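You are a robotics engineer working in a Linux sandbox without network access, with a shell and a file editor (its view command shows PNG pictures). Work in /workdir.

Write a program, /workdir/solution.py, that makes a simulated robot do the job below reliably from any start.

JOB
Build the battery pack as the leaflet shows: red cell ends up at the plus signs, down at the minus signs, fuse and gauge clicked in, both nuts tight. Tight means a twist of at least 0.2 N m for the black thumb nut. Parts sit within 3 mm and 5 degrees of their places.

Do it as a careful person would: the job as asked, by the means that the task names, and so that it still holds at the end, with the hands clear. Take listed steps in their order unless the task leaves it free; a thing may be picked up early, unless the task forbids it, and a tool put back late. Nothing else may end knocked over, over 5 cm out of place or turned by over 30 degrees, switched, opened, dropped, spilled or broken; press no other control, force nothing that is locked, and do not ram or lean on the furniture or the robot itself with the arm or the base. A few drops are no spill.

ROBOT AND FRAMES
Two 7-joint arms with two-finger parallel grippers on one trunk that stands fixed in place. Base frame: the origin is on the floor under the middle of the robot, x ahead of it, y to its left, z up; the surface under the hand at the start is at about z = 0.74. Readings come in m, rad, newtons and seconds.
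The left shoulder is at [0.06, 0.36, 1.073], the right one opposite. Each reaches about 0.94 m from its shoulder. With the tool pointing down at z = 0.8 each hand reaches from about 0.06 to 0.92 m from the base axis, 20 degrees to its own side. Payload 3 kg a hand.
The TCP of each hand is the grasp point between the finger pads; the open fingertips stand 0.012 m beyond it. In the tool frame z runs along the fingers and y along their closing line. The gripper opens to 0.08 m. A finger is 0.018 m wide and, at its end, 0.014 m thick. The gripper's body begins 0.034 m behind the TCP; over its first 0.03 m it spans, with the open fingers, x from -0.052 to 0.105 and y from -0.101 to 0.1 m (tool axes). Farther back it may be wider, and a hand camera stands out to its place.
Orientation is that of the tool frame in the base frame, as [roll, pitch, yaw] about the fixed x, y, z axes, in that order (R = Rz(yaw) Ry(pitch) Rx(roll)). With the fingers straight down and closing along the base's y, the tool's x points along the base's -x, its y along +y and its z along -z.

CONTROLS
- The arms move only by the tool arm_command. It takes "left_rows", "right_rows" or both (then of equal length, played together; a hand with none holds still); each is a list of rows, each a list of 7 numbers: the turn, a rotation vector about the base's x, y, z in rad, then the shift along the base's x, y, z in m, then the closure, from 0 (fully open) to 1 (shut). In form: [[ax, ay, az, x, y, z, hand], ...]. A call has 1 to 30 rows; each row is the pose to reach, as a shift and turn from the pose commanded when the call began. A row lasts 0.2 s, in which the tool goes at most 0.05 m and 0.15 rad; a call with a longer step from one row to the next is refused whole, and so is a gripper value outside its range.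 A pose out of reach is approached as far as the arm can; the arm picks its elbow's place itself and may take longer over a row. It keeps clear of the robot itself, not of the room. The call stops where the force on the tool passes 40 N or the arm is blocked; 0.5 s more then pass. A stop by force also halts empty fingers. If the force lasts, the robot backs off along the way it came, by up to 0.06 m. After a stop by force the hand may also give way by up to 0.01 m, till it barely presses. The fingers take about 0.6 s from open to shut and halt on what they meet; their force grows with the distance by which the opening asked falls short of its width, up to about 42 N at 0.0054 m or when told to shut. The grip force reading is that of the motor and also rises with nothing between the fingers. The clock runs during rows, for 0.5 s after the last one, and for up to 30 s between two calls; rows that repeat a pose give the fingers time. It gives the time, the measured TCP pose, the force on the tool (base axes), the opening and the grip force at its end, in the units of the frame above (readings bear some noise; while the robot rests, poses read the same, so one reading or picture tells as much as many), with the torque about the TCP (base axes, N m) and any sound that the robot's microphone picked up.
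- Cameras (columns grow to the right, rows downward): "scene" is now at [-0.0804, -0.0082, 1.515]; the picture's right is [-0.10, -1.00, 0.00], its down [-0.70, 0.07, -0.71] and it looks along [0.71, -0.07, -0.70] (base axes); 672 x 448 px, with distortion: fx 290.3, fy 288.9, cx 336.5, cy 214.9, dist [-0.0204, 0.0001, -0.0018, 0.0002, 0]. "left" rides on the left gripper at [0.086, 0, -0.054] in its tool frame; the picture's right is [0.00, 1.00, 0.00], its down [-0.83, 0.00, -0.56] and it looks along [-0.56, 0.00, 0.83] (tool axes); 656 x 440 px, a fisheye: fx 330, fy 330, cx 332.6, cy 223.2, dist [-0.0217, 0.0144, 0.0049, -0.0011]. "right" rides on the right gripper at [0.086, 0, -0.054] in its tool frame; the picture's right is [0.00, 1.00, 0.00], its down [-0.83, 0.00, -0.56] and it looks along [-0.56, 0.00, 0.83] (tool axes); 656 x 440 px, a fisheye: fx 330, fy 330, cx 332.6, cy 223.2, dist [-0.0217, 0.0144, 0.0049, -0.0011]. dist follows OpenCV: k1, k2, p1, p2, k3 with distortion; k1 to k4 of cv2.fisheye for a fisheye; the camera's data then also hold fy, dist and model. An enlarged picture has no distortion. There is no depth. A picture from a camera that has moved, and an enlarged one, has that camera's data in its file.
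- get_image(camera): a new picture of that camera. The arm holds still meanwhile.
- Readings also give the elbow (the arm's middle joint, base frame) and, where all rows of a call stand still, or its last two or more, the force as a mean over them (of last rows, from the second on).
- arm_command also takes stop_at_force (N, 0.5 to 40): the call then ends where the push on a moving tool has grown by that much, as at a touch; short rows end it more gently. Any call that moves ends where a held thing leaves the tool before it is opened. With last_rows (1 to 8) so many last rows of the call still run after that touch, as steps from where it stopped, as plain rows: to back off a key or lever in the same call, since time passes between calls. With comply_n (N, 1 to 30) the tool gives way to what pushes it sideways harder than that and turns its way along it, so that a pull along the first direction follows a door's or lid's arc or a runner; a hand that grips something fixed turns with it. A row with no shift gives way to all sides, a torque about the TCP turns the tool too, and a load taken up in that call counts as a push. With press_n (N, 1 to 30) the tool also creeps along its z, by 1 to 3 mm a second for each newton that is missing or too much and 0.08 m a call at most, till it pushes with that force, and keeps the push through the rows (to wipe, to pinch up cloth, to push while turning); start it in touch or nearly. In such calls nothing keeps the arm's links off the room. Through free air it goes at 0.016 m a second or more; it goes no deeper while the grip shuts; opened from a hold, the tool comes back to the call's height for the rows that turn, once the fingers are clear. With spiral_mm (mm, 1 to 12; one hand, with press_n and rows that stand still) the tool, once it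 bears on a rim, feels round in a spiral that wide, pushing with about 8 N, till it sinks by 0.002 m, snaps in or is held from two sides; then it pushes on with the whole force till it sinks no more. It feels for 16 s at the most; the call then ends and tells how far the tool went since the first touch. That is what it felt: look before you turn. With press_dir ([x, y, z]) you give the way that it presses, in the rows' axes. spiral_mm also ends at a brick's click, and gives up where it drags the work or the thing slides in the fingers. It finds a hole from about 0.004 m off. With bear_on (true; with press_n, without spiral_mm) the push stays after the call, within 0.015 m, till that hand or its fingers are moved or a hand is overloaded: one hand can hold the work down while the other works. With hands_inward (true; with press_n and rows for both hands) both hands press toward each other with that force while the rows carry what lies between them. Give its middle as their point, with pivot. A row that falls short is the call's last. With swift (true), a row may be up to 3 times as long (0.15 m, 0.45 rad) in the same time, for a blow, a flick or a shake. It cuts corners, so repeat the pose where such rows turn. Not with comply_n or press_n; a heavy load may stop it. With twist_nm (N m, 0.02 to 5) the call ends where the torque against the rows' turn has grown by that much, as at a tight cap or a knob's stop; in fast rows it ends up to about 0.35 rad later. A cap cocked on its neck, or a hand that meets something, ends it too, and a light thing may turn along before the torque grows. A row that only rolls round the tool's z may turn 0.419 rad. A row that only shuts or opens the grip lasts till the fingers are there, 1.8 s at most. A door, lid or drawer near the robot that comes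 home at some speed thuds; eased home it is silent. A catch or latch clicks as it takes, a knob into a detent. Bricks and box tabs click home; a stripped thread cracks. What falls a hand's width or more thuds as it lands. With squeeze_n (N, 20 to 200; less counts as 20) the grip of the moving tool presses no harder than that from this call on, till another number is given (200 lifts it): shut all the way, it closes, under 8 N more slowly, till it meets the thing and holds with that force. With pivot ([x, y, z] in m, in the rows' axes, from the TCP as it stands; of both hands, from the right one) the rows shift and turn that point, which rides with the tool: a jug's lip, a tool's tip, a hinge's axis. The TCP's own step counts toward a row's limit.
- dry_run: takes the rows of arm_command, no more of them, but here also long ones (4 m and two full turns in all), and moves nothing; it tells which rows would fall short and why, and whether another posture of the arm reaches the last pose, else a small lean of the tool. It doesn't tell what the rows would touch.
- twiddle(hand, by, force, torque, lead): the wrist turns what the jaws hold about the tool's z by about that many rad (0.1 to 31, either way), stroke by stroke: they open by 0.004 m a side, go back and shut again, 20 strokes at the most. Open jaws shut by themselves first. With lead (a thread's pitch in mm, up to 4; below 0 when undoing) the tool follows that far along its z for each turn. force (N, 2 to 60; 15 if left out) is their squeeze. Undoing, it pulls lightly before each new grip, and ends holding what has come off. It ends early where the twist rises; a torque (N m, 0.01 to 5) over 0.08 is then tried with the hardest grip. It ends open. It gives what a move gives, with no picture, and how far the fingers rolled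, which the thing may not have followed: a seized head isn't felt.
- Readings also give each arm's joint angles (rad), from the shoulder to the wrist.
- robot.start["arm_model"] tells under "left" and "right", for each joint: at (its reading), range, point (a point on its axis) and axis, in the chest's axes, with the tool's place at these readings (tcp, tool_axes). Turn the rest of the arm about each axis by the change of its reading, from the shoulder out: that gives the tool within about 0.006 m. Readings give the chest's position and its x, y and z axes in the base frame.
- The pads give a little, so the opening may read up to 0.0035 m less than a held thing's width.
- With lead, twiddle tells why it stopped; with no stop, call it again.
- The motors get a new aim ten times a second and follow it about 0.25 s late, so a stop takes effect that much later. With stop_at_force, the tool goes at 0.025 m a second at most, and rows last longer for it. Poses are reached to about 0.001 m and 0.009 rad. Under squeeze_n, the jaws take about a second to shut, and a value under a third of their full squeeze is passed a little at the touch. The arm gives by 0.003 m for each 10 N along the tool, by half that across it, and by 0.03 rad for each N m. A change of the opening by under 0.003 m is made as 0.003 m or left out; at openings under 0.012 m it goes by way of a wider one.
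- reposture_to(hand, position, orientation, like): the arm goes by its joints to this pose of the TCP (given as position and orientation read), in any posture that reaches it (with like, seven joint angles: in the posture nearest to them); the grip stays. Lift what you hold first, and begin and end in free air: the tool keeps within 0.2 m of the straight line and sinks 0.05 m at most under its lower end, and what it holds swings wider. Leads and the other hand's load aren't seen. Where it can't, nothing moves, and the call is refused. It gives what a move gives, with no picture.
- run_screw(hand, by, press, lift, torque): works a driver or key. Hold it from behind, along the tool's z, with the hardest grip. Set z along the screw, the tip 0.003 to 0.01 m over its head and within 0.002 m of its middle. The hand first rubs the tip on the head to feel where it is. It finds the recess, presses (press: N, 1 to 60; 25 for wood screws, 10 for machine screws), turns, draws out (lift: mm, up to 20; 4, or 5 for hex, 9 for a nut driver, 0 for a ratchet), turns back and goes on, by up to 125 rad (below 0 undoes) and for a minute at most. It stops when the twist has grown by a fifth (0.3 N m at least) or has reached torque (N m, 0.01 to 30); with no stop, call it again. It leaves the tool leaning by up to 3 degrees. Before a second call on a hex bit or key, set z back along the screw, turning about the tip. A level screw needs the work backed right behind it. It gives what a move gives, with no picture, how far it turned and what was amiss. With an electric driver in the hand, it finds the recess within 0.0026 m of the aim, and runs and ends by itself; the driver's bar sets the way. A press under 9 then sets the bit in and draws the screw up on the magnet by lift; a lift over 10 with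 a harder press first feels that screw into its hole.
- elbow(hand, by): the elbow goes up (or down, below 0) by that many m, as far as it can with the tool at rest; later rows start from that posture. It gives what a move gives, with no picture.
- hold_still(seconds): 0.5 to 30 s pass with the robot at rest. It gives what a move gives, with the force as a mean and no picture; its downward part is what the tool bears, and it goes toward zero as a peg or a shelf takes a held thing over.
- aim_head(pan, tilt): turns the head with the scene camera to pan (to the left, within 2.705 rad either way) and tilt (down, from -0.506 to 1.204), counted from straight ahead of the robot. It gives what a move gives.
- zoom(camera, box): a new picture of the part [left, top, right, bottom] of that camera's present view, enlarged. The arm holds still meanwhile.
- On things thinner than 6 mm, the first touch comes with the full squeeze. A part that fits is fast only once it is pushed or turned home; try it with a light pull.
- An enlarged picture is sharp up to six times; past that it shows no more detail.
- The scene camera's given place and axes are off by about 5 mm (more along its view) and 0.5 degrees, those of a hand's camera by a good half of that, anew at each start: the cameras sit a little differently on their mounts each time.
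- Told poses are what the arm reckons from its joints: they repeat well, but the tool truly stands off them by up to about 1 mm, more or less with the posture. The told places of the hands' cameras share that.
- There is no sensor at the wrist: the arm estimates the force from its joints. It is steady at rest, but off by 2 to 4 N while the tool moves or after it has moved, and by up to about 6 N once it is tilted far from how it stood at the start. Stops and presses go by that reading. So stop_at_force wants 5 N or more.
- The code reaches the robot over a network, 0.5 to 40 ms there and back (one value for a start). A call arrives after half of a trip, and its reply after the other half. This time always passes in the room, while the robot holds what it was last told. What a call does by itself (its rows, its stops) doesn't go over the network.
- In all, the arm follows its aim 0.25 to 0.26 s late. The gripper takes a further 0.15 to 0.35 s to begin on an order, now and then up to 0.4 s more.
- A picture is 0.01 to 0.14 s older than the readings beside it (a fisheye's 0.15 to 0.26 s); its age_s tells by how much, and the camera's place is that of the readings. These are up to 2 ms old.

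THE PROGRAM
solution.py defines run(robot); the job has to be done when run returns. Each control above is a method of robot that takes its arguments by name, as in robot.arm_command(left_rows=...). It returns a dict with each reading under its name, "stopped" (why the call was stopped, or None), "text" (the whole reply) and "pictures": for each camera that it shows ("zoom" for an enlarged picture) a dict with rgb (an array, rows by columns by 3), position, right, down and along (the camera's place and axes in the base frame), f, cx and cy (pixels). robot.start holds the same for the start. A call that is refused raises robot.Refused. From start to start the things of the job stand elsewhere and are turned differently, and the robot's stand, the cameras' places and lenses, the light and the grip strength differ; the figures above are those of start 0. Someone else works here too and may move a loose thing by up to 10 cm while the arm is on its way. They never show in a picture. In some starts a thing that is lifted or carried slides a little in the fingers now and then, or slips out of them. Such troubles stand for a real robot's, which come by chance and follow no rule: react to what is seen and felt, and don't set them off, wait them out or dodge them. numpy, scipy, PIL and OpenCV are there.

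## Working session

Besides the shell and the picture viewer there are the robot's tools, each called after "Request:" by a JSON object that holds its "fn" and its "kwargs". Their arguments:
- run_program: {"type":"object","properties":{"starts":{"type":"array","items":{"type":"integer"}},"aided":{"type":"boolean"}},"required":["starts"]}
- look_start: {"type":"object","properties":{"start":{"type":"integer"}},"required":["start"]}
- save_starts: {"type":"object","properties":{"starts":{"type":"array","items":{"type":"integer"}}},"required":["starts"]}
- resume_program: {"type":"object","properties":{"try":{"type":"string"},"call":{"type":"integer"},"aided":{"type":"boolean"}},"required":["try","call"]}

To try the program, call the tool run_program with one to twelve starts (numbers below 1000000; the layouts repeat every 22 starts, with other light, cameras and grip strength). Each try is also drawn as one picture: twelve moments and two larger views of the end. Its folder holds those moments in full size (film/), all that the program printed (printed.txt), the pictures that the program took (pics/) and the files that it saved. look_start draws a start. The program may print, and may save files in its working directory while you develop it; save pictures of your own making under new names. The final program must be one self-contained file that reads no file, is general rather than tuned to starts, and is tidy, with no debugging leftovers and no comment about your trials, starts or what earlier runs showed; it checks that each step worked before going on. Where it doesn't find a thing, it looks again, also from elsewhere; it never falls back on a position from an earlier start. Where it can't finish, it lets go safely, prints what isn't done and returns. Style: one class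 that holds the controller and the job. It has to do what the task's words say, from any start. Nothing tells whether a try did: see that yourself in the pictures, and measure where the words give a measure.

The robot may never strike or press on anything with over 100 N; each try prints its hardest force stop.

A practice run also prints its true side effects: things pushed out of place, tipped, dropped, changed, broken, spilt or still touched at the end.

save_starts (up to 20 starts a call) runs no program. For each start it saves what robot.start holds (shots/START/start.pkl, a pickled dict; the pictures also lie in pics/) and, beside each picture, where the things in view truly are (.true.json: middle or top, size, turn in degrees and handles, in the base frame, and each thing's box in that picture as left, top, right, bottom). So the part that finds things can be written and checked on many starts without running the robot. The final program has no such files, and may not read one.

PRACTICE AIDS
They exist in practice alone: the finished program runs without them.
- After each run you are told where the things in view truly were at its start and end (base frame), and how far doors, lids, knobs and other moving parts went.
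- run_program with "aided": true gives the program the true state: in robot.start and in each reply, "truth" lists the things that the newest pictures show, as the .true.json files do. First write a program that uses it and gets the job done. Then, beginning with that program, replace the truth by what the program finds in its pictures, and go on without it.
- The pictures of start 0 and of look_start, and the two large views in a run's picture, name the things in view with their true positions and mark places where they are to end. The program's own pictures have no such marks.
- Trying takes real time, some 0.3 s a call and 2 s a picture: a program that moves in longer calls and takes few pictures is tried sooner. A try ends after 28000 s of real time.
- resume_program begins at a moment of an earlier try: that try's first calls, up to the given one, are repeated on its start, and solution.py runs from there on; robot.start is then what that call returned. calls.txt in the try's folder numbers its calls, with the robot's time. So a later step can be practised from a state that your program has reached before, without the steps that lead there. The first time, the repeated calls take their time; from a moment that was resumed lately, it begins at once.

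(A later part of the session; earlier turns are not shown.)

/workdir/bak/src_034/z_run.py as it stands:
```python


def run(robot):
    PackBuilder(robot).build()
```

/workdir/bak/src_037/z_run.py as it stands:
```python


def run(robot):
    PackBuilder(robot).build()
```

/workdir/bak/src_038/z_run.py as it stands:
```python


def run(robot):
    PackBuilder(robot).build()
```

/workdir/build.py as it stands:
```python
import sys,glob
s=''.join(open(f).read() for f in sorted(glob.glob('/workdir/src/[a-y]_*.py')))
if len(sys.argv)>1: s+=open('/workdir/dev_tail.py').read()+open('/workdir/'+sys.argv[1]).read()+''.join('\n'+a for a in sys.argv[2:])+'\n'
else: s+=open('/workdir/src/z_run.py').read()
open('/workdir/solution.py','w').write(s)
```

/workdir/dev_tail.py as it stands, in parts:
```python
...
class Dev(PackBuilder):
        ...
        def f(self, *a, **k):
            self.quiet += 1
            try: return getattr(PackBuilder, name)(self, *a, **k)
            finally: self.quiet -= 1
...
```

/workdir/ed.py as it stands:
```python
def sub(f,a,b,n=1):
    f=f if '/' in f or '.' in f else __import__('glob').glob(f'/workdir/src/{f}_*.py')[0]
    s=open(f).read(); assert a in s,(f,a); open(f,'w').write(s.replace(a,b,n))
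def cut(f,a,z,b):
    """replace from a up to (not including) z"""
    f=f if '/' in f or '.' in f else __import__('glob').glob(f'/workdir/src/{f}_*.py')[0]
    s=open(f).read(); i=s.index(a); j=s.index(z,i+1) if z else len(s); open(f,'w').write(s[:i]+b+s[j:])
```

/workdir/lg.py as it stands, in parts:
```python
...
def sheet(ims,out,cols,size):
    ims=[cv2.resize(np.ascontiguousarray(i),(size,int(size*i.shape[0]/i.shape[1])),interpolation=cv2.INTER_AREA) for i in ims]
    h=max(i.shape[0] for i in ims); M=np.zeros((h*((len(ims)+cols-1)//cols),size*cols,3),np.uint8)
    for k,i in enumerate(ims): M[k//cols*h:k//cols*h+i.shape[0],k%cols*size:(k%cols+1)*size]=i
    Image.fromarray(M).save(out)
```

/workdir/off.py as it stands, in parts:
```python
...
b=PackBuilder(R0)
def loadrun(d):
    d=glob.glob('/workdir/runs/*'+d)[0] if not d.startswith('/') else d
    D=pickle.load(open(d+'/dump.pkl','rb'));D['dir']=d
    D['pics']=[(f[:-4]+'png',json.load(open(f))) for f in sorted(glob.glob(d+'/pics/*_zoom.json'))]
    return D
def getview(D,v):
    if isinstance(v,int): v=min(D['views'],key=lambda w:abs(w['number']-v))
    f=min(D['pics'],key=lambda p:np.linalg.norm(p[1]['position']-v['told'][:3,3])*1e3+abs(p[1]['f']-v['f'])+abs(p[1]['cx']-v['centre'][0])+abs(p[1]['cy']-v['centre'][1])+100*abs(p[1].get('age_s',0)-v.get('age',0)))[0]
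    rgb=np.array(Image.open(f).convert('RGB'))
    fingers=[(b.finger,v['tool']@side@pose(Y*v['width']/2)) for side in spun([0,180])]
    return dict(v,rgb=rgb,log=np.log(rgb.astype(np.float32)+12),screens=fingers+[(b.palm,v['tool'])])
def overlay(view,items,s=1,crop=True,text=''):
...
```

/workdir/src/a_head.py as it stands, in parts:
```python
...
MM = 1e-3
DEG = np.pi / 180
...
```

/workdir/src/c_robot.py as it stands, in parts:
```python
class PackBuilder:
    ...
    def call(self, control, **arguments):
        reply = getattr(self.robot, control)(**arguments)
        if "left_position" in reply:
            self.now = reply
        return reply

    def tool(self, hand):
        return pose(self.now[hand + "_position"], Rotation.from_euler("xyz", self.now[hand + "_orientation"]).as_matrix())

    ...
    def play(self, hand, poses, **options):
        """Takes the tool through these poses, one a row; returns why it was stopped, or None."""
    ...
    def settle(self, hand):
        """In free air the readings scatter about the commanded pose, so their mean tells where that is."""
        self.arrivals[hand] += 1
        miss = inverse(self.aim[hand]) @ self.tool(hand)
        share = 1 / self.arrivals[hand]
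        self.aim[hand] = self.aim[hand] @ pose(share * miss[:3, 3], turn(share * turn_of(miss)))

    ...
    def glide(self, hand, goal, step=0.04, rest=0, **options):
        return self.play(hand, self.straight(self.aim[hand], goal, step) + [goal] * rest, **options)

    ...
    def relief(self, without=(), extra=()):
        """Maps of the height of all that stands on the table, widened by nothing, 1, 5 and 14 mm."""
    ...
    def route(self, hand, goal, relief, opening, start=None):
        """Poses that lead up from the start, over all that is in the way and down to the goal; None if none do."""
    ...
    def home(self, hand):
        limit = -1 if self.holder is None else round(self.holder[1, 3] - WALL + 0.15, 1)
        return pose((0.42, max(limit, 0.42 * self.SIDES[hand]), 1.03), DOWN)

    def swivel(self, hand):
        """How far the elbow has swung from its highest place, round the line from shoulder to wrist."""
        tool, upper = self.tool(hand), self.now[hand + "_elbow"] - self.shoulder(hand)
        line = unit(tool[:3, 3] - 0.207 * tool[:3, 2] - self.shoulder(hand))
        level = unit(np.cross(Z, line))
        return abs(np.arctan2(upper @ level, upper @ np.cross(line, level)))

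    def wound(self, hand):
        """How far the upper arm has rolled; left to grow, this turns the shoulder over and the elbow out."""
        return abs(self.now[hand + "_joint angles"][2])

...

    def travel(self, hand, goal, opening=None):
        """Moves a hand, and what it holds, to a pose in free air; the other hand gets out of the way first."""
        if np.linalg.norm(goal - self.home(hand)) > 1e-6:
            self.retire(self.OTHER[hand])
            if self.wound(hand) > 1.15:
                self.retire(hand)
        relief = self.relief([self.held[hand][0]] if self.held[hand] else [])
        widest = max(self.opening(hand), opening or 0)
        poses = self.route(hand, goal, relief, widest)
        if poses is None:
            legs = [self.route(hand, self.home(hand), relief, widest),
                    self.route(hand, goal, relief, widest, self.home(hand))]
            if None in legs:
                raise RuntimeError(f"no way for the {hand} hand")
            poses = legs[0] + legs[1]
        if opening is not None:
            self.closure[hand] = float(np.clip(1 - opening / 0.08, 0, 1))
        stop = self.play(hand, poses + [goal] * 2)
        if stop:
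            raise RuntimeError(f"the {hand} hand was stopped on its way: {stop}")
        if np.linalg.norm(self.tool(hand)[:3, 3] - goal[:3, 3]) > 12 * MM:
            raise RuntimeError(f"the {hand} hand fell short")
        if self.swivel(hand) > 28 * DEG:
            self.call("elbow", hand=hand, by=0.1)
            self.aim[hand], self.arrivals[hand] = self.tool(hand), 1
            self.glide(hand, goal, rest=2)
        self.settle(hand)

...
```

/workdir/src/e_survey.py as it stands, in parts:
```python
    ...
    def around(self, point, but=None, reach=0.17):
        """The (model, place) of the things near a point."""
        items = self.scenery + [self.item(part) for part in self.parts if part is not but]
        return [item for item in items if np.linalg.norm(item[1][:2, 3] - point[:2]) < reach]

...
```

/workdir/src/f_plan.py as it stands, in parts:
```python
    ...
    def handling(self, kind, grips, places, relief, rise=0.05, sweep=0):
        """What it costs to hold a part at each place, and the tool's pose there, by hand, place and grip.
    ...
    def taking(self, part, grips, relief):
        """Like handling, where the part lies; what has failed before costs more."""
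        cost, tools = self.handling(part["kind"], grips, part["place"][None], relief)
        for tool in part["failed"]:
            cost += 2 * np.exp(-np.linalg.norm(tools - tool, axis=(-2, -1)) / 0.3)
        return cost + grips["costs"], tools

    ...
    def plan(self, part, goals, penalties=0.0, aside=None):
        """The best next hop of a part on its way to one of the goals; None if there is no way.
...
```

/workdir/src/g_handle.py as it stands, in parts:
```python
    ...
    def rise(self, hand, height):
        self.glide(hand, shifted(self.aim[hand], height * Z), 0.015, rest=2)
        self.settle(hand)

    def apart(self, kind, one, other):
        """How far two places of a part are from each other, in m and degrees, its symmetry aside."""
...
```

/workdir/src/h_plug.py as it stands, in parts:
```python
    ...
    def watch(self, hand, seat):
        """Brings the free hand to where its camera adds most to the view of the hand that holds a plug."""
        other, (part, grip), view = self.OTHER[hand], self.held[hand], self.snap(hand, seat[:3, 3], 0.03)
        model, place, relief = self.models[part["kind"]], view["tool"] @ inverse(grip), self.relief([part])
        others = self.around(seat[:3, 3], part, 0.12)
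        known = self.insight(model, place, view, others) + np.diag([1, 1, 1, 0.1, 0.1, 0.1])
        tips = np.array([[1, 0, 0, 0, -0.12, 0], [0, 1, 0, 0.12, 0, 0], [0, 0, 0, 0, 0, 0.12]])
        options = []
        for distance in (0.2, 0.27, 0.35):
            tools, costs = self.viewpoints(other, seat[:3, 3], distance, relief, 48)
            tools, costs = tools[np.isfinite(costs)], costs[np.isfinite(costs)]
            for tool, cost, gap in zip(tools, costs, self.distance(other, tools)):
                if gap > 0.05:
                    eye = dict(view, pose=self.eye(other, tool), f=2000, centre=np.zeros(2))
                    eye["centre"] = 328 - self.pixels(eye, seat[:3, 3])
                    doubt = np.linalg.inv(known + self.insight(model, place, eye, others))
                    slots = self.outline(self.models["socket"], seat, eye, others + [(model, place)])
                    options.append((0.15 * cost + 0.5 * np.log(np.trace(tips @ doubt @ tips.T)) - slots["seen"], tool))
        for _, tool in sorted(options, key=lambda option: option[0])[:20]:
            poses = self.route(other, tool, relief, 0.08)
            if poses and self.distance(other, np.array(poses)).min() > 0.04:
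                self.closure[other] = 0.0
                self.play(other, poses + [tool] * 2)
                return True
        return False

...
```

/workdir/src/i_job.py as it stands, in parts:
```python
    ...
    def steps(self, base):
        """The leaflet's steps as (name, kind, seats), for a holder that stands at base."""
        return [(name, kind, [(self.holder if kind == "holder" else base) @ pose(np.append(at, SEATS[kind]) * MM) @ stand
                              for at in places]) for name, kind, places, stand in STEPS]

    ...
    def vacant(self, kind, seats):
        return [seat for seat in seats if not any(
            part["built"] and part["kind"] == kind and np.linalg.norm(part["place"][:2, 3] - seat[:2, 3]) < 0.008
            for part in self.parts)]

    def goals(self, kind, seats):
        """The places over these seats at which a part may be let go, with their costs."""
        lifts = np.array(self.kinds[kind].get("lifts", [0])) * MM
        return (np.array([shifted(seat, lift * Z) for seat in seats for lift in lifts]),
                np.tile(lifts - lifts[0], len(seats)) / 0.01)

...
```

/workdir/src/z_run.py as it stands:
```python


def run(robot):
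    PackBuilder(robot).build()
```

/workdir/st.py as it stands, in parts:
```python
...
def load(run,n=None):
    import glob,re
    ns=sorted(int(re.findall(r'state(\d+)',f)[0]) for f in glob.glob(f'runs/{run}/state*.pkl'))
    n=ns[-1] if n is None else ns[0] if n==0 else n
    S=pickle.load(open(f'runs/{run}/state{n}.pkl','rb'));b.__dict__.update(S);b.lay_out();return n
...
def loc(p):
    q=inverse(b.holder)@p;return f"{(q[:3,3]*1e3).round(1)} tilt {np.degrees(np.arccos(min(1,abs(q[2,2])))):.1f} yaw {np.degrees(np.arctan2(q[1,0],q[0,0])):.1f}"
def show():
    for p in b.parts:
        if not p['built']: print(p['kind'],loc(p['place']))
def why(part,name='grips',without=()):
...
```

```bash
cd /workdir && sed -n '176,457p' runs/038_start9/log.txt | grep -v " fit " | sed -E 's/values.*//' | cut -c1-250 | head -34; echo; sed -n '246,451p' runs/038_start2/log.txt | grep -v " fit " | sed -E 's/values.*//' | cut -c1-250 | head -30
```

```text
[243 440s] HOP fuse right nest  cost 6.36 lean 50 37 from [ -59.7 -109.7    2.6] tilt 90.0 yaw 119.6 real 571
[246 451s]   elbow right 12.40 [-2.1 -1.1  2.8  1.2 -0.6  1.3 -0.9] tool moved 0.24
[250 455s]   lower  short -0.37 xy [0.3 0.1] F [ 0.6 -0.8  2. ]
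[251 457s]   lower STOP short 2.23 xy [0.6 0.1] F [ 0.  -1.5  1.8]
[253 458s]   jaws 0.00 -> 17.90
[256 469s]   elbow right 26.44 [-0.2  0.8  0.5  1.9 -2.   0.4  2. ] tool moved 0.66
[258 470s]   grip fuse v 258 best 0.93 n 3 moved [-1.   0.8 -1.8] [ 0.  -0.5  0.2]
[259 470s]   line_up 0.95 tip [-0.2  1.6  8.5] [ 0.   0.3 -1.1] 
[264 476s]   line_up 0.56 tip [ 0.1 -1.1  4.2] [ 1.1 -0.  -0.4] 
[267 478s]   line_up 0.59 tip [-0.3 -0.   0.2] [ 1.2 -0.   0.3] 
[276 489s]   fed 5.9:1(-0.3,-0.0|2,2) 4.8:1(-0.4,0.1|2,2) 4.8:1(-0.4,0.1|2,2) 3.7:1(0.5,-0.3|2,1) 3.5:3(0.5,-0.2|2,2) 3.5:4(0.2,-0.1|3,1) 2.8:4(0.0,0.2|2,2) 2.5:6(-0.2,0.2|4,0)
[276 489s]   feed -> False
[279 491s]   line_up 0.59 tip [ 0.1 -0.8 -0.1] [ 0.2 -0.  -0.1] 
[282 494s]   line_up 0.59 tip [ 0.  -0.7 -0.1] [ 0.5  0.  -0.2] 
[290 503s]   fed 5.7:1(-0.2,-0.1|2,1) 5.8:1(-0.2,-0.2|2,1) 4.4:1(-0.1,0.4|1,1) 3.4:1(-0.2,0.6|1,1) 3.2:3(-0.2,0.5|1,3) 3.0:2(-0.2,0.5|1,3) 2.8:5(-0.1,0.4|1,3)
[290 503s]   feed -> False
[293 504s]   line_up 0.58 tip [-0.3 -0.5 -0.5] [ 0.   0.1 -0.4] 
[296 507s]   line_up 0.58 tip [-0.3 -0.3 -0.4] [ 0.2  0.  -0.2] 
[303 516s]   fed 6.5:-0(-0.3,-0.1|1,1) 5.7:-0(-0.3,0.0|2,1) 4.7:-0(-0.3,0.1|2,1) 3.9:1(-0.5,0.0|2,1) 3.8:3(-0.5,0.0|2,2) 3.8:4(-0.4,0.1|1,2)
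[303 516s]   feed -> False
[306 517s]   line_up 0.57 tip [-0.2 -0.7  0.1] [-0.4  0.  -0.2] 
[309 520s]   line_up 0.58 tip [-0.2 -0.6  0.1] [-0.4  0.1 -0.1] 
[316 528s]   fed 6.2:-1(-0.3,-0.2|1,2) 5.1:-1(-0.2,-0.4|1,2) 4.3:-1(-0.4,1.0|1,2) 4.4:-1(-0.5,-0.2|2,2) 4.0:2(0.2,-0.2|1,2) 3.9:4(0.2,-0.1|1,2)
[316 528s]   feed -> False
PRINT the fuse does not go into the stand
[318 531s] PARK
PRINT PARK
[321 540s]   elbow right 22.79 [ 0.4  0.8  0.3  1.8 -1.7  0.2  1.6] tool moved 0.88
[323 546s]   lower STOP short 16.98 xy [ 0.1 -0. ] F [ 1.4 -1.7  1.8]
[324 547s]   jaws 25.90 -> 26.10
[325 548s]   jaws 26.10 -> 26.10
[327 550s]   locate v 327 0.34 [-110.3 -148.8    6.8] tilt 3.7 yaw 33.2 off 1.19
[332 562s]   locate v 330 332 0.23 [-110.6 -147.4    5.3] tilt 1.3 yaw 33.2 off 2.98
[332 562s] FORGET fuse [-110.  -149.9    7. ] tilt 2.8 yaw 30.1

[311 583s] HOP fuse right nest  cost 6.36 lean 50 37 from [ -61.4 -110.6    2.7] tilt 90.0 yaw -59.9 real 676
[315 589s]   lower  short -0.56 xy [0.3 0.2] F [-1.7 -0.1 -2. ]
[316 591s]   lower  short 1.44 xy [-0.1  0.2] F [-2.1 -0.1  0.2]
[318 593s]   jaws 0.00 -> 17.80
[320 601s]   elbow right 20.11 [ 0.8  0.8 -0.5  2.1 -0.1 -0.3  0.7] tool moved 0.47
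[322 602s]   grip fuse v 322 best 0.93 n 1 moved [0.6 0.1 0.1] [0.4 0.3 0.3]
[323 602s]   line_up 0.95 tip [-0.2 -1.1  6.2] [ 0.6  0.2 -2.1] 
[328 608s]   line_up 0.65 tip [0.2 0.8 4.1] [-0.  -0.3 -0.9] 
[331 610s]   line_up 0.62 tip [ 0.   0.7 -0.4] [-0.2 -0.3 -0.5] 
[340 621s]   fed 5.9:-2(0.2,-0.2|1,-3) 6.0:-2(0.2,-0.2|1,-3) 4.5:-1(0.1,0.2|1,-3) 4.1:-1(0.1,0.3|1,-3) 3.1:-1(0.2,0.4|1,-3) 2.6:1(0.2,0.3|1,-4) 2.5:2(0.1,-0.1|1,-3) 2.2:4(-0.0,-0.2|1,-4)
[340 621s]   feed -> False
[343 622s]   line_up 0.61 tip [0.  0.2 0.4] [0.9 0.4 1.8] 
[346 625s]   line_up 0.64 tip [0.  0.9 0.5] [-1.9 -0.3 -1.4] 
[355 635s]   fed 5.9:-3(0.3,0.1|-0,-3) 5.0:-3(-0.1,-0.0|-1,-3) 5.1:-3(-0.1,-0.0|-1,-3) 3.9:-3(-0.0,0.2|-0,-3) 3.0:-3(0.1,0.3|-1,-3) 2.9:-1(0.1,0.2|-1,-0) 2.8:-1(0.2,0.2|-1,-0) 2.6:1(0.1,0.2|-1,-3)
[355 635s]   feed -> False
[358 637s]   line_up 0.60 tip [ 0.1  0.2 -0.3] [-0.3 -0.   0.2] 
[361 640s]   line_up 0.57 tip [ 0.1  0.2 -0.4] [-0.  -0.1  1. ] 
[371 650s]   fed 6.1:-2(0.6,-0.2|-0,-2) 5.3:-2(-0.1,0.0|-1,-2) 5.4:-2(-0.1,0.0|-1,-2) 4.2:-1(0.0,-0.2|-1,-2) 3.2:-1(0.1,0.0|-1,-2) 2.5:-1(0.0,-0.2|-1,-4) 1.5:-1(0.1,-0.1|-0,-4) 0.9:-1(-0.1,-0.2|-0,-4) 0.1:-0(-0.1,0.0|-1,-7)
[371 650s]   feed -> True
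[372 652s]   jaws 26.60 -> 26.80
[375 658s]   locate v 375 0.96 [164.4 -36.7   8.9] tilt 0.7 yaw -0.4 off 0.91
[375 658s]   ended [164.4 -36.7   8.9] tilt 0.7 yaw -0.4 
[375 658s] STATE 375 
[375 658s] HOP fuse right goal  cost 0.00 lean 1 0 from [164.4 -36.7   8.9] tilt 0.7 yaw -0.4 real 750
```

```bash
cd /workdir && export OMP_NUM_THREADS=1 && cat > vu.py <<'E'
exec(open('st.py').read())
# python vu.py run:view,view ... ; overlays of line_up results
ims=[]
for a in sys.argv[1:]:
    run,ns=a.split(':');D=loadrun(run)
    for n in map(int,ns.split(',')):
        F=[f for f in D['fits'] if f['view']==[n] and f['start'] is f['place']][-2:]
        v=getview(D,n);ims.append(overlay(v,[(f['kind'],f['place'],[(b.models[m],p) for m,p in f['others']]) for f in F],2,crop=False,text=f'{run[-2:]} {n}')[200:1112,200:1112])
sheet(ims,'v/a.png',min(4,len(ims)),1560//min(4,len(ims)) if len(ims)>2 else 600)
E
python vu.py 038_start9:266,267 038_start2:330,331
```

```text
(no output)
```

View /workdir/v/a.png

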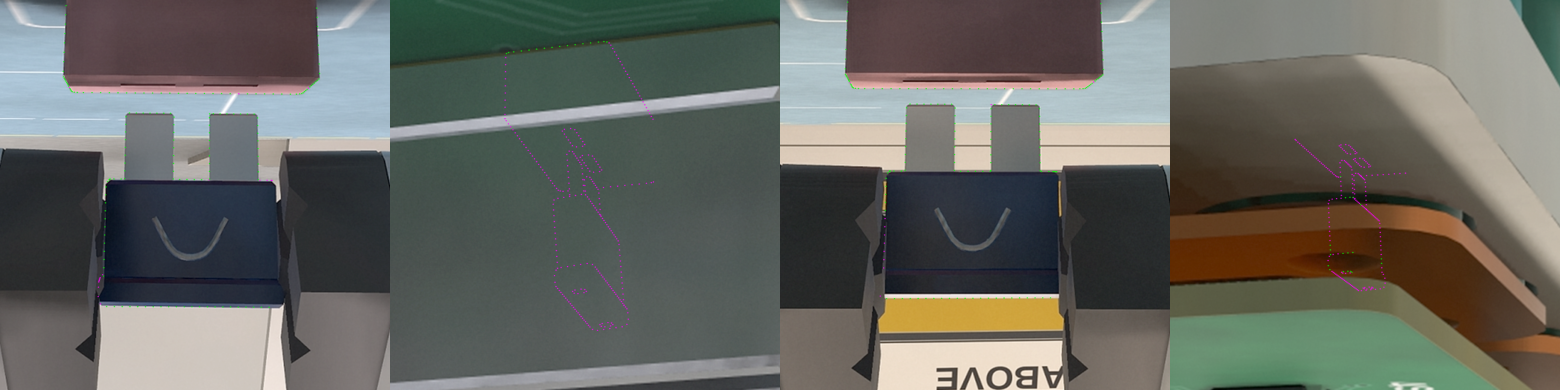

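```bash
cd /workdir && export OMP_NUM_THREADS=1 && python - <<'E'
from ed import *
sub('h','others = self.around(seat[:3, 3], part, 0.12)','others = self.around(seat[:3, 3], part, 0.25)')
E
sed -n '/HOP fuse/,$p' runs/038_start10/log.txt | grep -v " fit " | cut -c1-200 | head -40; tail -n 22 runs/038_start3/log.txt | grep -v " fit " | cut -c1-200; python - <<'E'
import pickle
E
grep -n "" runs/038_start10/calls.txt | sed -n '228,236p' | cut -c1-200
```

```text
[206 380s] HOP fuse right stage  cost 12.46 lean 15 15 from [170.2  45.7   2.7] tilt 90.0 yaw 98.2 real 508
[211 392s]   lower  short -0.50 xy [ 0.2 -0.2] F [ 2.1  0.3 -0.2]
[212 394s]   lower  short 0.90 xy [ 0.3 -0.3] F [0.6 0.2 1.6]
[214 395s]   jaws 0.00 -> 18.20
[216 399s]   grip fuse v 216 best 0.46 n 35 moved [-1.9  0.  -0.5] [-1.9 -5.5  0.6]
[218 403s]   lower STOP short 3.76 xy [0.3 0.3] F [ 0.7  1.3 -0.7]
[219 404s]   jaws 26.60 -> 27.10
[221 406s]   locate v 221 0.29 [ 110.4 -130.4    2.3] tilt 89.7 yaw 59.4 off 0.66
[225 411s]   locate v 223 225 0.36 [ 109.3 -131.9    5.9] tilt 90.0 yaw 59.8 off 3.81
[225 411s] FORGET fuse [ 109.7 -129.6    2.4] tilt 89.9 yaw 59.8
PRINT FORGET fuse [ 109.7 -129.6    2.4] tilt 89.9 yaw 59.8
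[231 421s]   study fuse [ 113.4 -132.4    3.2] tilt 89.0 yaw -120.9 0.76
[231 421s]   now fuse [ 113.4 -132.4    2.7] tilt 90.0 yaw -120.9 missing []
PRINT   now fuse [ 113.4 -132.4    2.7] tilt 90.0 yaw -120.9 missing []
[231 421s]   ended [ 109.7 -129.6    2.4] tilt 89.9 yaw 59.8 
[231 421s] STATE 231 
[231 421s] HOP fuse left nest  cost 8.02 lean 50 37 from [ 113.4 -132.4    2.7] tilt 90.0 yaw -120.9 real 545
[232 427s]   reply: the arm was blocked {'hardest press of base, trunk or arm so far': '42 N'}
PRINT the right hand was stopped on its way: stopped in row 12 (right hand): the arm was blocked; the commanded pose is now the measured one
[232 427s]   ended [ 113.4 -132.4    2.7] tilt 90.0 yaw -120.9 
[232 427s] STATE 232 
[232 427s] HOP fuse left nest  cost 9.55 lean 46 38 from [ 113.4 -132.4    2.7] tilt 90.0 yaw -120.9 real 548
[233 428s]   reply: the arm was blocked {'hardest press of base, trunk or arm so far': '42 N'}
PRINT the right hand was stopped on its way: stopped in row 3 (right hand): the arm was blocked; the commanded pose is now the measured one
[233 428s]   ended [ 113.4 -132.4    2.7] tilt 90.0 yaw -120.9 
[233 428s] STATE 233 
[233 428s] HOP fuse right nest  cost 10.41 lean 30 54 from [ 113.4 -132.4    2.7] tilt 90.0 yaw -120.9 real 549
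[234 432s]   reply: None {'hardest press of base, trunk or arm so far': '42 N'}
[235 434s]   reply: None {'hardest press of base, trunk or arm so far': '42 N'}
[235 434s]   elbow right 34.07 [ 2.9 -0.9 -2.5  2.  -0.8  0.1 -0.2] tool moved 0.36
[236 435s]   reply: None {'hardest press of base, trunk or arm so far': '42 N'}
[238 436s]   reply: None {'hardest press of base, trunk or arm so far': '42 N'}
[239 438s]   reply: None {'hardest press of base, trunk or arm so far': '42 N'}
[239 438s]   lower  short 0.27 xy [0.4 0.1] F [ 1.   0.8 -0.9]
[240 440s]   reply: the force on the tool changed by as much as was asked {'hardest press of base, trunk or arm so far': '42 N'}
[240 440s]   lower STOP short 2.07 xy [ 0.2 -0.7] F [ 1.1  0.5 -1.5]
[241 440s]   reply: None {'hardest press of base, trunk or arm so far': '42 N'}
[242 441s]   reply: None {'hardest press of base, trunk or arm so far': '42 N'}
[242 441s]   jaws 0.00 -> 18.20
[243 445s]   reply: the arm was blocked {'hardest press of base, trunk or arm so far': '43 N'}
[96 190s]   study cell [-108.  -126.2    8.9] tilt 90.0 yaw -172.7 0.69
[96 190s]   now cell [-108.  -126.2    9.2] tilt 90.0 yaw -172.7 missing []
PRINT   now cell [-108.  -126.2    9.2] tilt 90.0 yaw -172.7 missing []
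[96 190s]   ended [ -84.  -118.8  109.4] tilt 0.2 yaw 94.1 
[96 190s] STATE 96 
[96 190s] HOP cell left goal  cost 0.03 lean 7 7 from [-377.2 -153.4   32.5] tilt 0.0 yaw 90.0 real 324
[100 199s]   lower  short 0.12 xy [0.1 0.2] F [2.1 0.1 1.5]
[101 201s]   lower  short 0.42 xy [-0.3  0.6] F [2.4 0.  0.8]
[102 202s]   jaws 0.00 -> 17.50
[104 206s]   grip cell v 104 best 0.85 n 1 moved [-0.3 -0.3  0.3] [ 0.4 -0.   0.1]
[106 209s]   lower  short 0.15 xy [ 0.1 -0.5] F [0.9 1.9 1.2]
[107 210s]   jaws 26.40 -> 26.50
[109 212s]   locate v 109 0.91 [-36.2  11.8  38.5] tilt 0.0 yaw 30.0 off 0.27
[109 212s]   ended [-36.2  11.8  38.5] tilt 0.0 yaw 30.0 built
[110 218s] STATE 110 end
PRINT real 348 sim 218 calls 110
228:228 417.1 s arm_command
229:229 417.1 s zoom
230:230 420.9 s arm_command
231:231 420.9 s zoom
232:232 426.9 s arm_command
233:233 428.4 s arm_command
234:234 432.4 s arm_command
235:235 433.5 s elbow
236:236 434.6 s arm_command
```

```bash
cd /workdir && ls runs/038_start10/film; cat vf.py | head -20; grep -hE "elbow|reposture" runs/038_start*/log.txt | sed -E 's/tool moved.*//' | awk '{$1="";$2="";print}' | grep -E "elbow" | cut -c1-70 | paste - - | head -40; grep -c reposture runs/038_start*/log.txt | tr '\n' ' '
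```

```text
00_0s.png
01_20s.png
02_47s.png
03_87s.png
04_121s.png
05_144s.png
06_181s.png
07_217s.png
08_269s.png
09_326s.png
10_406s.png
11_454s.png
# vf.py RUN view[,view..] [cols size] : overlays of the fits made on those views
exec(open('off.py').read())
D=loadrun(sys.argv[1]);ims=[]
for n in map(int,sys.argv[2].split(',')):
    v=getview(D,n);best={}
    for f in D['fits']:
        if n in f['view'] and f['kind'] and (f['kind'] not in best or f['share']>best[f['kind']]['share']): best[f['kind']]=f
    items=[(k,f['place'],[(b.models[m],p) for m,p in f['others']]) for k,f in best.items()]
    ims.append(overlay(v,items,2,crop=len(sys.argv)>5,text=f"{n} "+' '.join(f"{k} {f['share']:.2f}" for k,f in best.items())))
sheet(ims,'v/a.png',int(sys.argv[3]) if len(sys.argv)>3 else 3,int(sys.argv[4]) if len(sys.argv)>4 else 600)
  elbow left 5.59 [ 0.8 0.9 -0.2 1.6 -0.5 0.3 1.1]	  elbow left 14.49 [-0.3 1. 0.3 1.2 0.3 1.4 -2.4]
  elbow right 21.54 [ 0.9 1.2 -0.1 1. 0.7 0.3 -0.8]	  elbow right 13.48 [ 0.1 1. -0.2 1.4 0.3 0.9 -0.7]
  elbow right 8.61 [ 0.1 -0.5 -0.3 2.7 -0.2 1. -0. ]	  elbow right 13.70 [ 0.3 -0.6 -0.4 2.7 -0.3 1. 0.1]
  elbow right 11.20 [ 0.2 -0.6 -0.4 2.7 -0.2 1. 0. ]	  elbow right 34.07 [ 2.9 -0.9 -2.5 2. -0.8 0.1 -0.2]
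  elbow right 20.11 [ 0.8 0.8 -0.5 2.1 -0.1 -0.3 0.7]	  elbow right 19.80 [ 0.2 1.3 0. 0.9 -0.4 0.2 -2.8]
  elbow right 30.02 [ 0.1 1.3 0.4 0.8 -0.5 1. -2.7]	  elbow right 3.07 [ 0.2 1. 0.1 1. 0.5 1.1 -1.8]
  elbow right 14.01 [ 0.6 0.7 -0.4 1.5 0.1 0.9 1.1]	  elbow left 3.11 [-0.1 -0.5 -0.1 2.7 -0.1 1. -0.1]
  elbow right 5.77 [ 0.3 0.9 0.1 1.2 -0.1 1.1 -1.1]	  elbow left 15.11 [ 0. 1. 0.3 1.2 0.3 1.5 -2.5]
  elbow right 7.84 [ 0.2 1. 0.2 1. 0.2 1.1 -1.6]	  elbow right 9.51 [-0. 0.8 0.2 1.6 -0.2 0.7 -1.3]
  elbow left 11.56 [ 0.1 1.1 0.2 1.2 0.3 1.5 -2.5]	  elbow right 12.62 [-0. 0.9 0.3 1.4 -0.1 0.9 -2.1]
  elbow right 16.50 [ 0.3 1.1 0.3 1.1 0.1 1.6 -2.6]	  elbow right 7.41 [ 0.3 0.7 0.2 1.6 -0. 0.8 -1.1]
  elbow right 9.73 [ 0.2 -0.5 -0.3 2.7 -0.2 1. -0. ]	  elbow left 12.28 [-0.4 0.7 0.4 1.8 0.4 1.1 -2.5]
  elbow right 12.40 [-2.1 -1.1 2.8 1.2 -0.6 1.3 -0.9]	  elbow right 26.44 [-0.2 0.8 0.5 1.9 -2. 0.4 2. ]
  elbow right 22.79 [ 0.4 0.8 0.3 1.8 -1.7 0.2 1.6]	  elbow right 10.39 [ 0.6 0.9 0.2 1.5 -0.2 0.8 0.3]
  elbow right 22.72 [ 0.9 0.9 -0.6 2.1 -0.5 -0.3 1. ]	  elbow right 6.13 [ 0.5 0.9 0.1 1.2 -0.1 1. -1. ]
  elbow left 21.27 [ 0.6 1. 0.3 1.4 -1.3 1.1 -1. ]	  elbow left 11.52 [-0.4 0.9 0.3 1.5 0.4 1.3 -2.4]
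runs/038_start0/log.txt:0 runs/038_start1/log.txt:1 runs/038_start10/log.txt:0 runs/038_start2/log.txt:0 runs/038_start3/log.txt:0 runs/038_start4/log.txt:0 runs/038_start5/log.txt:0 runs/038_start6/log.txt:0 runs/038_start7/log.txt:1 runs/038_start8/log.txt:0 runs/038_start9/log.txt:0 
```

View /workdir/runs/038_start10/film.png

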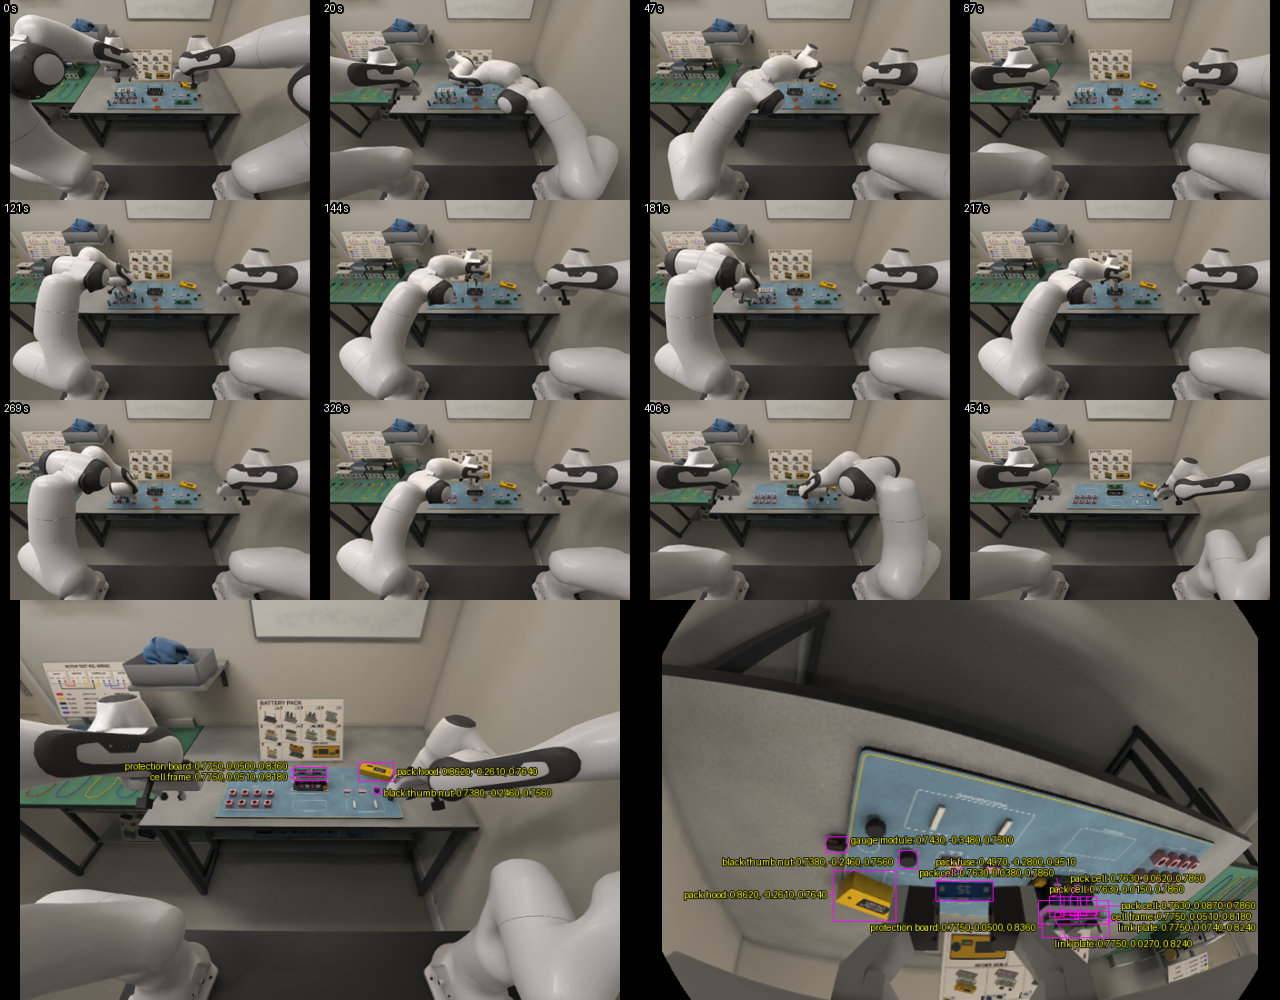

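```bash
cd /workdir && cat > t13.py <<'E'
def run(robot):
    b = Dev(robot, '/workdir/runs/038_start10/state231.pkl'); h = 'right'
    np.set_printoptions(precision=2)
    def tell(): print(np.array(b.now[h + '_joint angles']), np.array(b.now[h + '_elbow']), b.tool(h)[:3, 3], round(b.swivel(h) / DEG), round(b.now['time'], 1))
    tell()
    poses = b.route(h, b.home(h), b.relief(), 0.08); print(len(poses))
    for k in range(0, len(poses), 2):
        s = b.play(h, poses[k:k + 2]); tell()
        if s or b.now[h + '_elbow'][1] < -0.52: print(s); break
    print(b.call('elbow', hand=h, by=0.1)['text'][:300]); tell()
    print(robot.start.get('arm_model', {}).get('right'))
E
python build.py t13.py; python - <<'E'
import pickle
s=pickle.load(open('/workdir/shots/0/start.pkl','rb'));print(s['arm_model']['right'])
E
```

```text
{'at': [0.21101, -0.03979, 0.08622, 2.1862, 0.00419, 0.99484, 0.29391], 'range': [[-2.86234, 2.86234], [-1.72788, 1.72788], [-2.86234, 2.86234], [0.10472, 3.03687], [-2.86234, 2.86234], [-0.57596, 3.12414], [-3.64774, 2.07694]], 'point': [[0.06, -0.36, 0.0], [0.06, -0.36, 0.0], [0.0477, -0.3626, 0.3158], [0.1266, -0.3385, 0.319], [0.4776, -0.2315, 0.1791], [0.4776, -0.2315, 0.1791], [0.5619, -0.206, 0.0722]], 'axis': [[0.0, 0.0, 1.0], [-0.2094, 0.9778, 0.0], [-0.0388, -0.0083, 0.9992], [-0.2927, 0.9562, -0.0034], [0.8026, 0.2437, -0.5445], [-0.2905, 0.9569, 0.0001], [0.0002, 0.0002, -1.0]], 'slides': [False, False, False, False, False, False, False], 'tcp': [0.5619, -0.2059, -0.0278], 'tool_axes': [[-1.0, -0.0008, -0.0002], [-0.0008, 1.0, 0.0002], [0.0002, 0.0002, -1.0]]}
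```

Request:
{"fn": "resume_program", "kwargs": {"try": "038_start10", "call": 231}}

```text
start 10: the program ran to its end; ended at 429 s after 6 calls; force stops 0; side effects: none; picture: runs/039_start10/film.png
truly, at the start (base frame, m): pack cell middle [0.617, 0.419, 0.78], turned 73.0 degrees; pack cell middle [0.65, 0.331, 0.78], turned -90.0 degrees; pack cell middle [0.65, 0.277, 0.78], turned -90.0 degrees; pack cell middle [0.658, 0.15, 0.78], turned -128.0 degrees; pack cell middle [0.712, 0.385, 0.78], turned -90.0 degrees; pack cell middle [0.712, 0.331, 0.78], turned -90.0 degrees; pack cell middle [0.739, 0.287, 0.78], turned -152.0 degrees; pack cell middle [0.712, 0.223, 0.78], turned -90.0 degrees; cell frame middle [0.806, 0.326, 0.758], turned 95.0 degrees; link plate middle [0.689, 0.048, 0.753], turned -142.0 degrees; link plate middle [0.6, 0.027, 0.753], turned 171.0 degrees; protection board middle [0.655, -0.185, 0.763], turned -90.0 degrees; pack hood middle [0.862, -0.261, 0.764], turned 66.0 degrees; pack fuse middle [0.822, -0.123, 0.751], turned 8.0 degrees; gauge module middle [0.743, -0.348, 0.75], turned 119.0 degrees; black thumb nut middle [0.738, -0.246, 0.756], turned -90.0 degrees
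truly, at the end (base frame, m): pack cell middle [0.787, 0.086, 0.786], turned -17.0 degrees; pack cell middle [0.763, 0.015, 0.786], turned -75.0 degrees; pack cell middle [0.787, 0.014, 0.786], turned -148.0 degrees; pack cell middle [0.763, 0.087, 0.786], turned 127.0 degrees; pack cell middle [0.763, 0.062, 0.786], turned -120.0 degrees; pack cell middle [0.763, 0.038, 0.786], turned -120.0 degrees; pack cell middle [0.787, 0.039, 0.786], turned 178.0 degrees; pack cell middle [0.787, 0.062, 0.786], turned -91.0 degrees; cell frame middle [0.775, 0.051, 0.818], turned 90.0 degrees; link plate middle [0.775, 0.027, 0.824], turned 90.0 degrees; link plate middle [0.775, 0.074, 0.824], turned -180.0 degrees; protection board middle [0.775, 0.05, 0.836], turned -90.0 degrees; pack hood middle [0.862, -0.261, 0.764], turned 66.0 degrees; pack fuse middle [0.643, -0.066, 0.751], turned -30.0 degrees; gauge module middle [0.743, -0.348, 0.75], turned 119.0 degrees; black thumb nut middle [0.738, -0.246, 0.756], turned -90.0 degrees
[231] [ 1.16  0.66 -0.69  1.87  0.4   0.74  1.08] [ 0.2  -0.16  1.28] [ 0.62 -0.05  0.87] 25 420.9
[231] 11
[232] [ 1.19  0.43 -0.74  2.12  0.3   0.68  0.91] [ 0.18 -0.21  1.33] [ 0.59 -0.11  0.9 ] 18 423.0
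[233] [ 1.24  0.18 -0.86  2.33  0.1   0.65  0.81] [ 0.15 -0.27  1.37] [ 0.55 -0.18  0.93] 8 423.9
[234] [ 1.2  -0.13 -0.93  2.49 -0.25  0.71  0.81] [ 0.12 -0.38  1.39] [ 0.51 -0.24  0.96] 7 425.0
[235] [ 1.05 -0.44 -0.92  2.59 -0.51  0.87  0.73] [ 0.07 -0.47  1.38] [ 0.48 -0.3   0.99] 21 426.0
[236] [ 0.89 -0.7  -0.89  2.66 -0.62  1.04  0.54] [ 0.01 -0.53  1.35] [ 0.44 -0.37  1.01] 32 427.3
[236] stopped in row 2 (right hand): the arm was blocked (forearm on something outside); the commanded pose is now the measured one
[237] time: 429.1
left_position: [0.4201, 0.4199, 1.0296]
left_orientation: [3.14, 0.0, 3.14]
left_ft_force: [0.4, 1.0, -1.7]
left_ft_torque: [-0.02, 0.21, 0.09]
left_width: 0.0383
left_grip_force: 0.1
left_joint angles: [0.112, -0.539, -0.272, 2.695, -0.169, 0.974, -0.03]
left_elbow: [-0.0309, 0.3919, 1.
[237] [ 0.   -0.46 -0.02  2.69 -0.01  0.89  0.07] [-0.01 -0.36  1.39] [ 0.44 -0.37  1.01] 0 429.1
[237] {'at': [0.29322, -0.11449, 0.09774, 2.26788, 0.01292, 0.98908, 0.38135], 'range': [[-2.86234, 2.86234], [-1.72788, 1.72788], [-2.86234, 2.86234], [0.10472, 3.03687], [-2.86234, 2.86234], [-0.57596, 3.12414], [-3.64774, 2.07694]], 'point': [[0.06, -0.36, 0.0], [0.06, -0.36, 0.0], [0.0254, -0.3704, 0.3139], [0.1012, -0.3392, 0.3233], [0.4403, -0.2014, 0.1807], [0.4403, -0.2014, 0.1807], [0.5218, -0.1686, 0.0736]], 'axis': [[0.0, 0.0, 1.0], [-0.289, 0.9573, 0.0], [-0.1093, -0.033, 0.9935], [-0.3804, 0.9248, -0.0111], [0.7743, 0.3119, -0.5506], [-0.3739, 0.9275, -0.0004], [-0.0011, -0.0008, -1.0]], 'slides': [False, False, False, False, False, False, False], 'tcp': [0.5217, -0.1687, -0.0264], 'tool_axes': [[-1.0, -0.0017, 0.0011], [-0.0017, 1.0, -0.0008], [-0.0011, -0.0008, -1.0]]}
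```

```bash
cd /workdir && export OMP_NUM_THREADS=1 && python - <<'E'
from ed import *
cut('c','        stop = self.play(hand, poses + [goal] * 2)','        self.settle(hand)\n\n    def viewpoints','''        self.follow(hand, poses)
        if np.linalg.norm(self.tool(hand)[:3, 3] - goal[:3, 3]) > 12 * MM:
            raise RuntimeError(f"the {hand} hand fell short")
''')
sub('c','''    def travel(self''','''    def follow(self, hand, poses):
        """Goes along a route in short stretches, and raises the elbow whenever it begins to stray sideways."""
        poses = poses + poses[-1:] * 2
        for stretch in np.array_split(poses, max(1, len(poses) // 4)):
            stop = self.play(hand, stretch)
            if stop:
                raise RuntimeError(f"the {hand} hand was stopped on its way: {stop}")
            if self.wound(hand) > 0.45 or self.swivel(hand) > 28 * DEG:
                self.call("elbow", hand=hand, by=0.1)
                self.aim[hand], self.arrivals[hand] = self.tool(hand), 1
        if np.any(self.aim[hand] != poses[-1]):
            self.glide(hand, poses[-1], rest=2)

    def travel(self''')
sub('h','self.play(other, poses + [tool] * 2)','self.follow(other, poses)')
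E
cat > /tmp/t.py <<'E'
exec(open('st.py').read())
load('038_start3');show();p=[p for p in b.parts if p['kind']=='cell' and abs(p['place'][2,2])<.5][0]
why(p);why(p,'snatches')
_,kind,seats=b.steps(b.holder)[1];S=b.vacant(kind,seats);print(len(S),loc(S[0]))
rel=b.relief([p]);g=b.kinds['cell']['grips']
print(b.taking(p,g,rel)[0].min((0,1)), b.handling('cell',g,b.goals('cell',S)[0],rel,.07)[0].min((0,1)))
print(b.plan(p,*b.goals('cell',S)))
E
python /tmp/t.py
```

```text
hood [236.1  53.    0. ] tilt 0.0 yaw 0.0
board [ 302.4 -131.2    6.9] tilt 4.9 yaw 171.1
frame [-268.7  110.9    0. ] tilt 0.0 yaw 94.7
cell [-335.2  -63.3   32. ] tilt 0.0 yaw 90.0
cell [-173.4  -63.2   32. ] tilt 0.0 yaw 90.0
cell [-281.2 -125.6   32. ] tilt 0.0 yaw 90.0
cell [-227.3 -125.5   32. ] tilt 0.0 yaw 90.0
link [ 121.  -133.8    0. ] tilt 0.0 yaw 105.5
link [-164.2   10.3    0. ] tilt 0.0 yaw 125.1
nut [342.1  45.2   0. ] tilt 0.0 yaw 97.8
nut [464.8 -11.   -8.2] tilt 0.0 yaw 111.1
fuse [190.6 -74.    2.7] tilt 90.0 yaw -79.3
gauge [380.8 -69.3   6.5] tilt 90.0 yaw 14.1
cell [-108.  -126.2    9.2] tilt 90.0 yaw -172.7
left grips reach 80 of 136 ['L39 s1.1 f-1.2 p1.0', 'L39 s1.6 f-1.2 p11.7', 'L45 s1.1 f-1.2 p7.7', 'L39 s1.4 f-1.2 p21.1', 'L39 s1.0 f-1.2 p1.0', 'L45 s1.1 f-1.2 p15.7', 'L39 s0.1 f-1.4 p5.0', 'L44 s1.1 f-5.2 p13.0']
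right grips reach 61 of 136 ['L39 s2.1 f-1.2 p1.0', 'L39 s0.9 f-1.4 p1.0', 'L39 s1.1 f-1.4 p16.2', 'L39 s1.6 f-1.4 p20.5', 'L39 s1.4 f-1.4 p1.0', 'L39 s0.1 f-1.4 p5.0', 'L52 s2.0 f-5.3 p3.3', 'L39 s0.2 f-1.4 p-7.0']
left snatches reach 185 of 240 ['L21 s0.3 f-0.2 p23.9', 'L21 s0.2 f-0.2 p21.5', 'L21 s0.3 f-0.2 p25.1', 'L21 s0.2 f-0.2 p26.0', 'L21 s0.4 f-0.2 p32.0', 'L21 s0.2 f-0.2 p32.0', 'L7 s0.1 f-0.2 p16.2', 'L7 s0.0 f-0.2 p18.6']
right snatches reach 209 of 240 ['L21 s0.3 f-0.2 p21.5', 'L21 s0.3 f-0.2 p23.9', 'L21 s0.3 f-0.2 p26.0', 'L21 s0.4 f-0.2 p25.1', 'L21 s0.3 f-0.2 p32.0', 'L21 s0.4 f-0.2 p32.0', 'L7 s0.0 f-0.2 p18.6', 'L7 s0.1 f-0.2 p16.2']
1 [-36.  -12.   38.4] tilt 0.0 yaw -0.0
[inf inf inf inf inf inf inf inf inf inf inf inf inf inf inf inf inf inf inf inf inf inf inf inf inf inf inf inf inf inf inf inf inf inf inf inf inf inf inf inf inf inf] [0.   0.   0.   0.01 0.01 0.05 0.03 0.08 0.13 0.17 0.92 0.73 1.    inf  inf  inf  inf  inf  inf  inf  inf  inf  inf  inf  inf  inf  inf 1.62  inf  inf  inf 0.79 0.81
  inf  inf  inf  inf  inf  inf  inf 2.88  inf]
None
```

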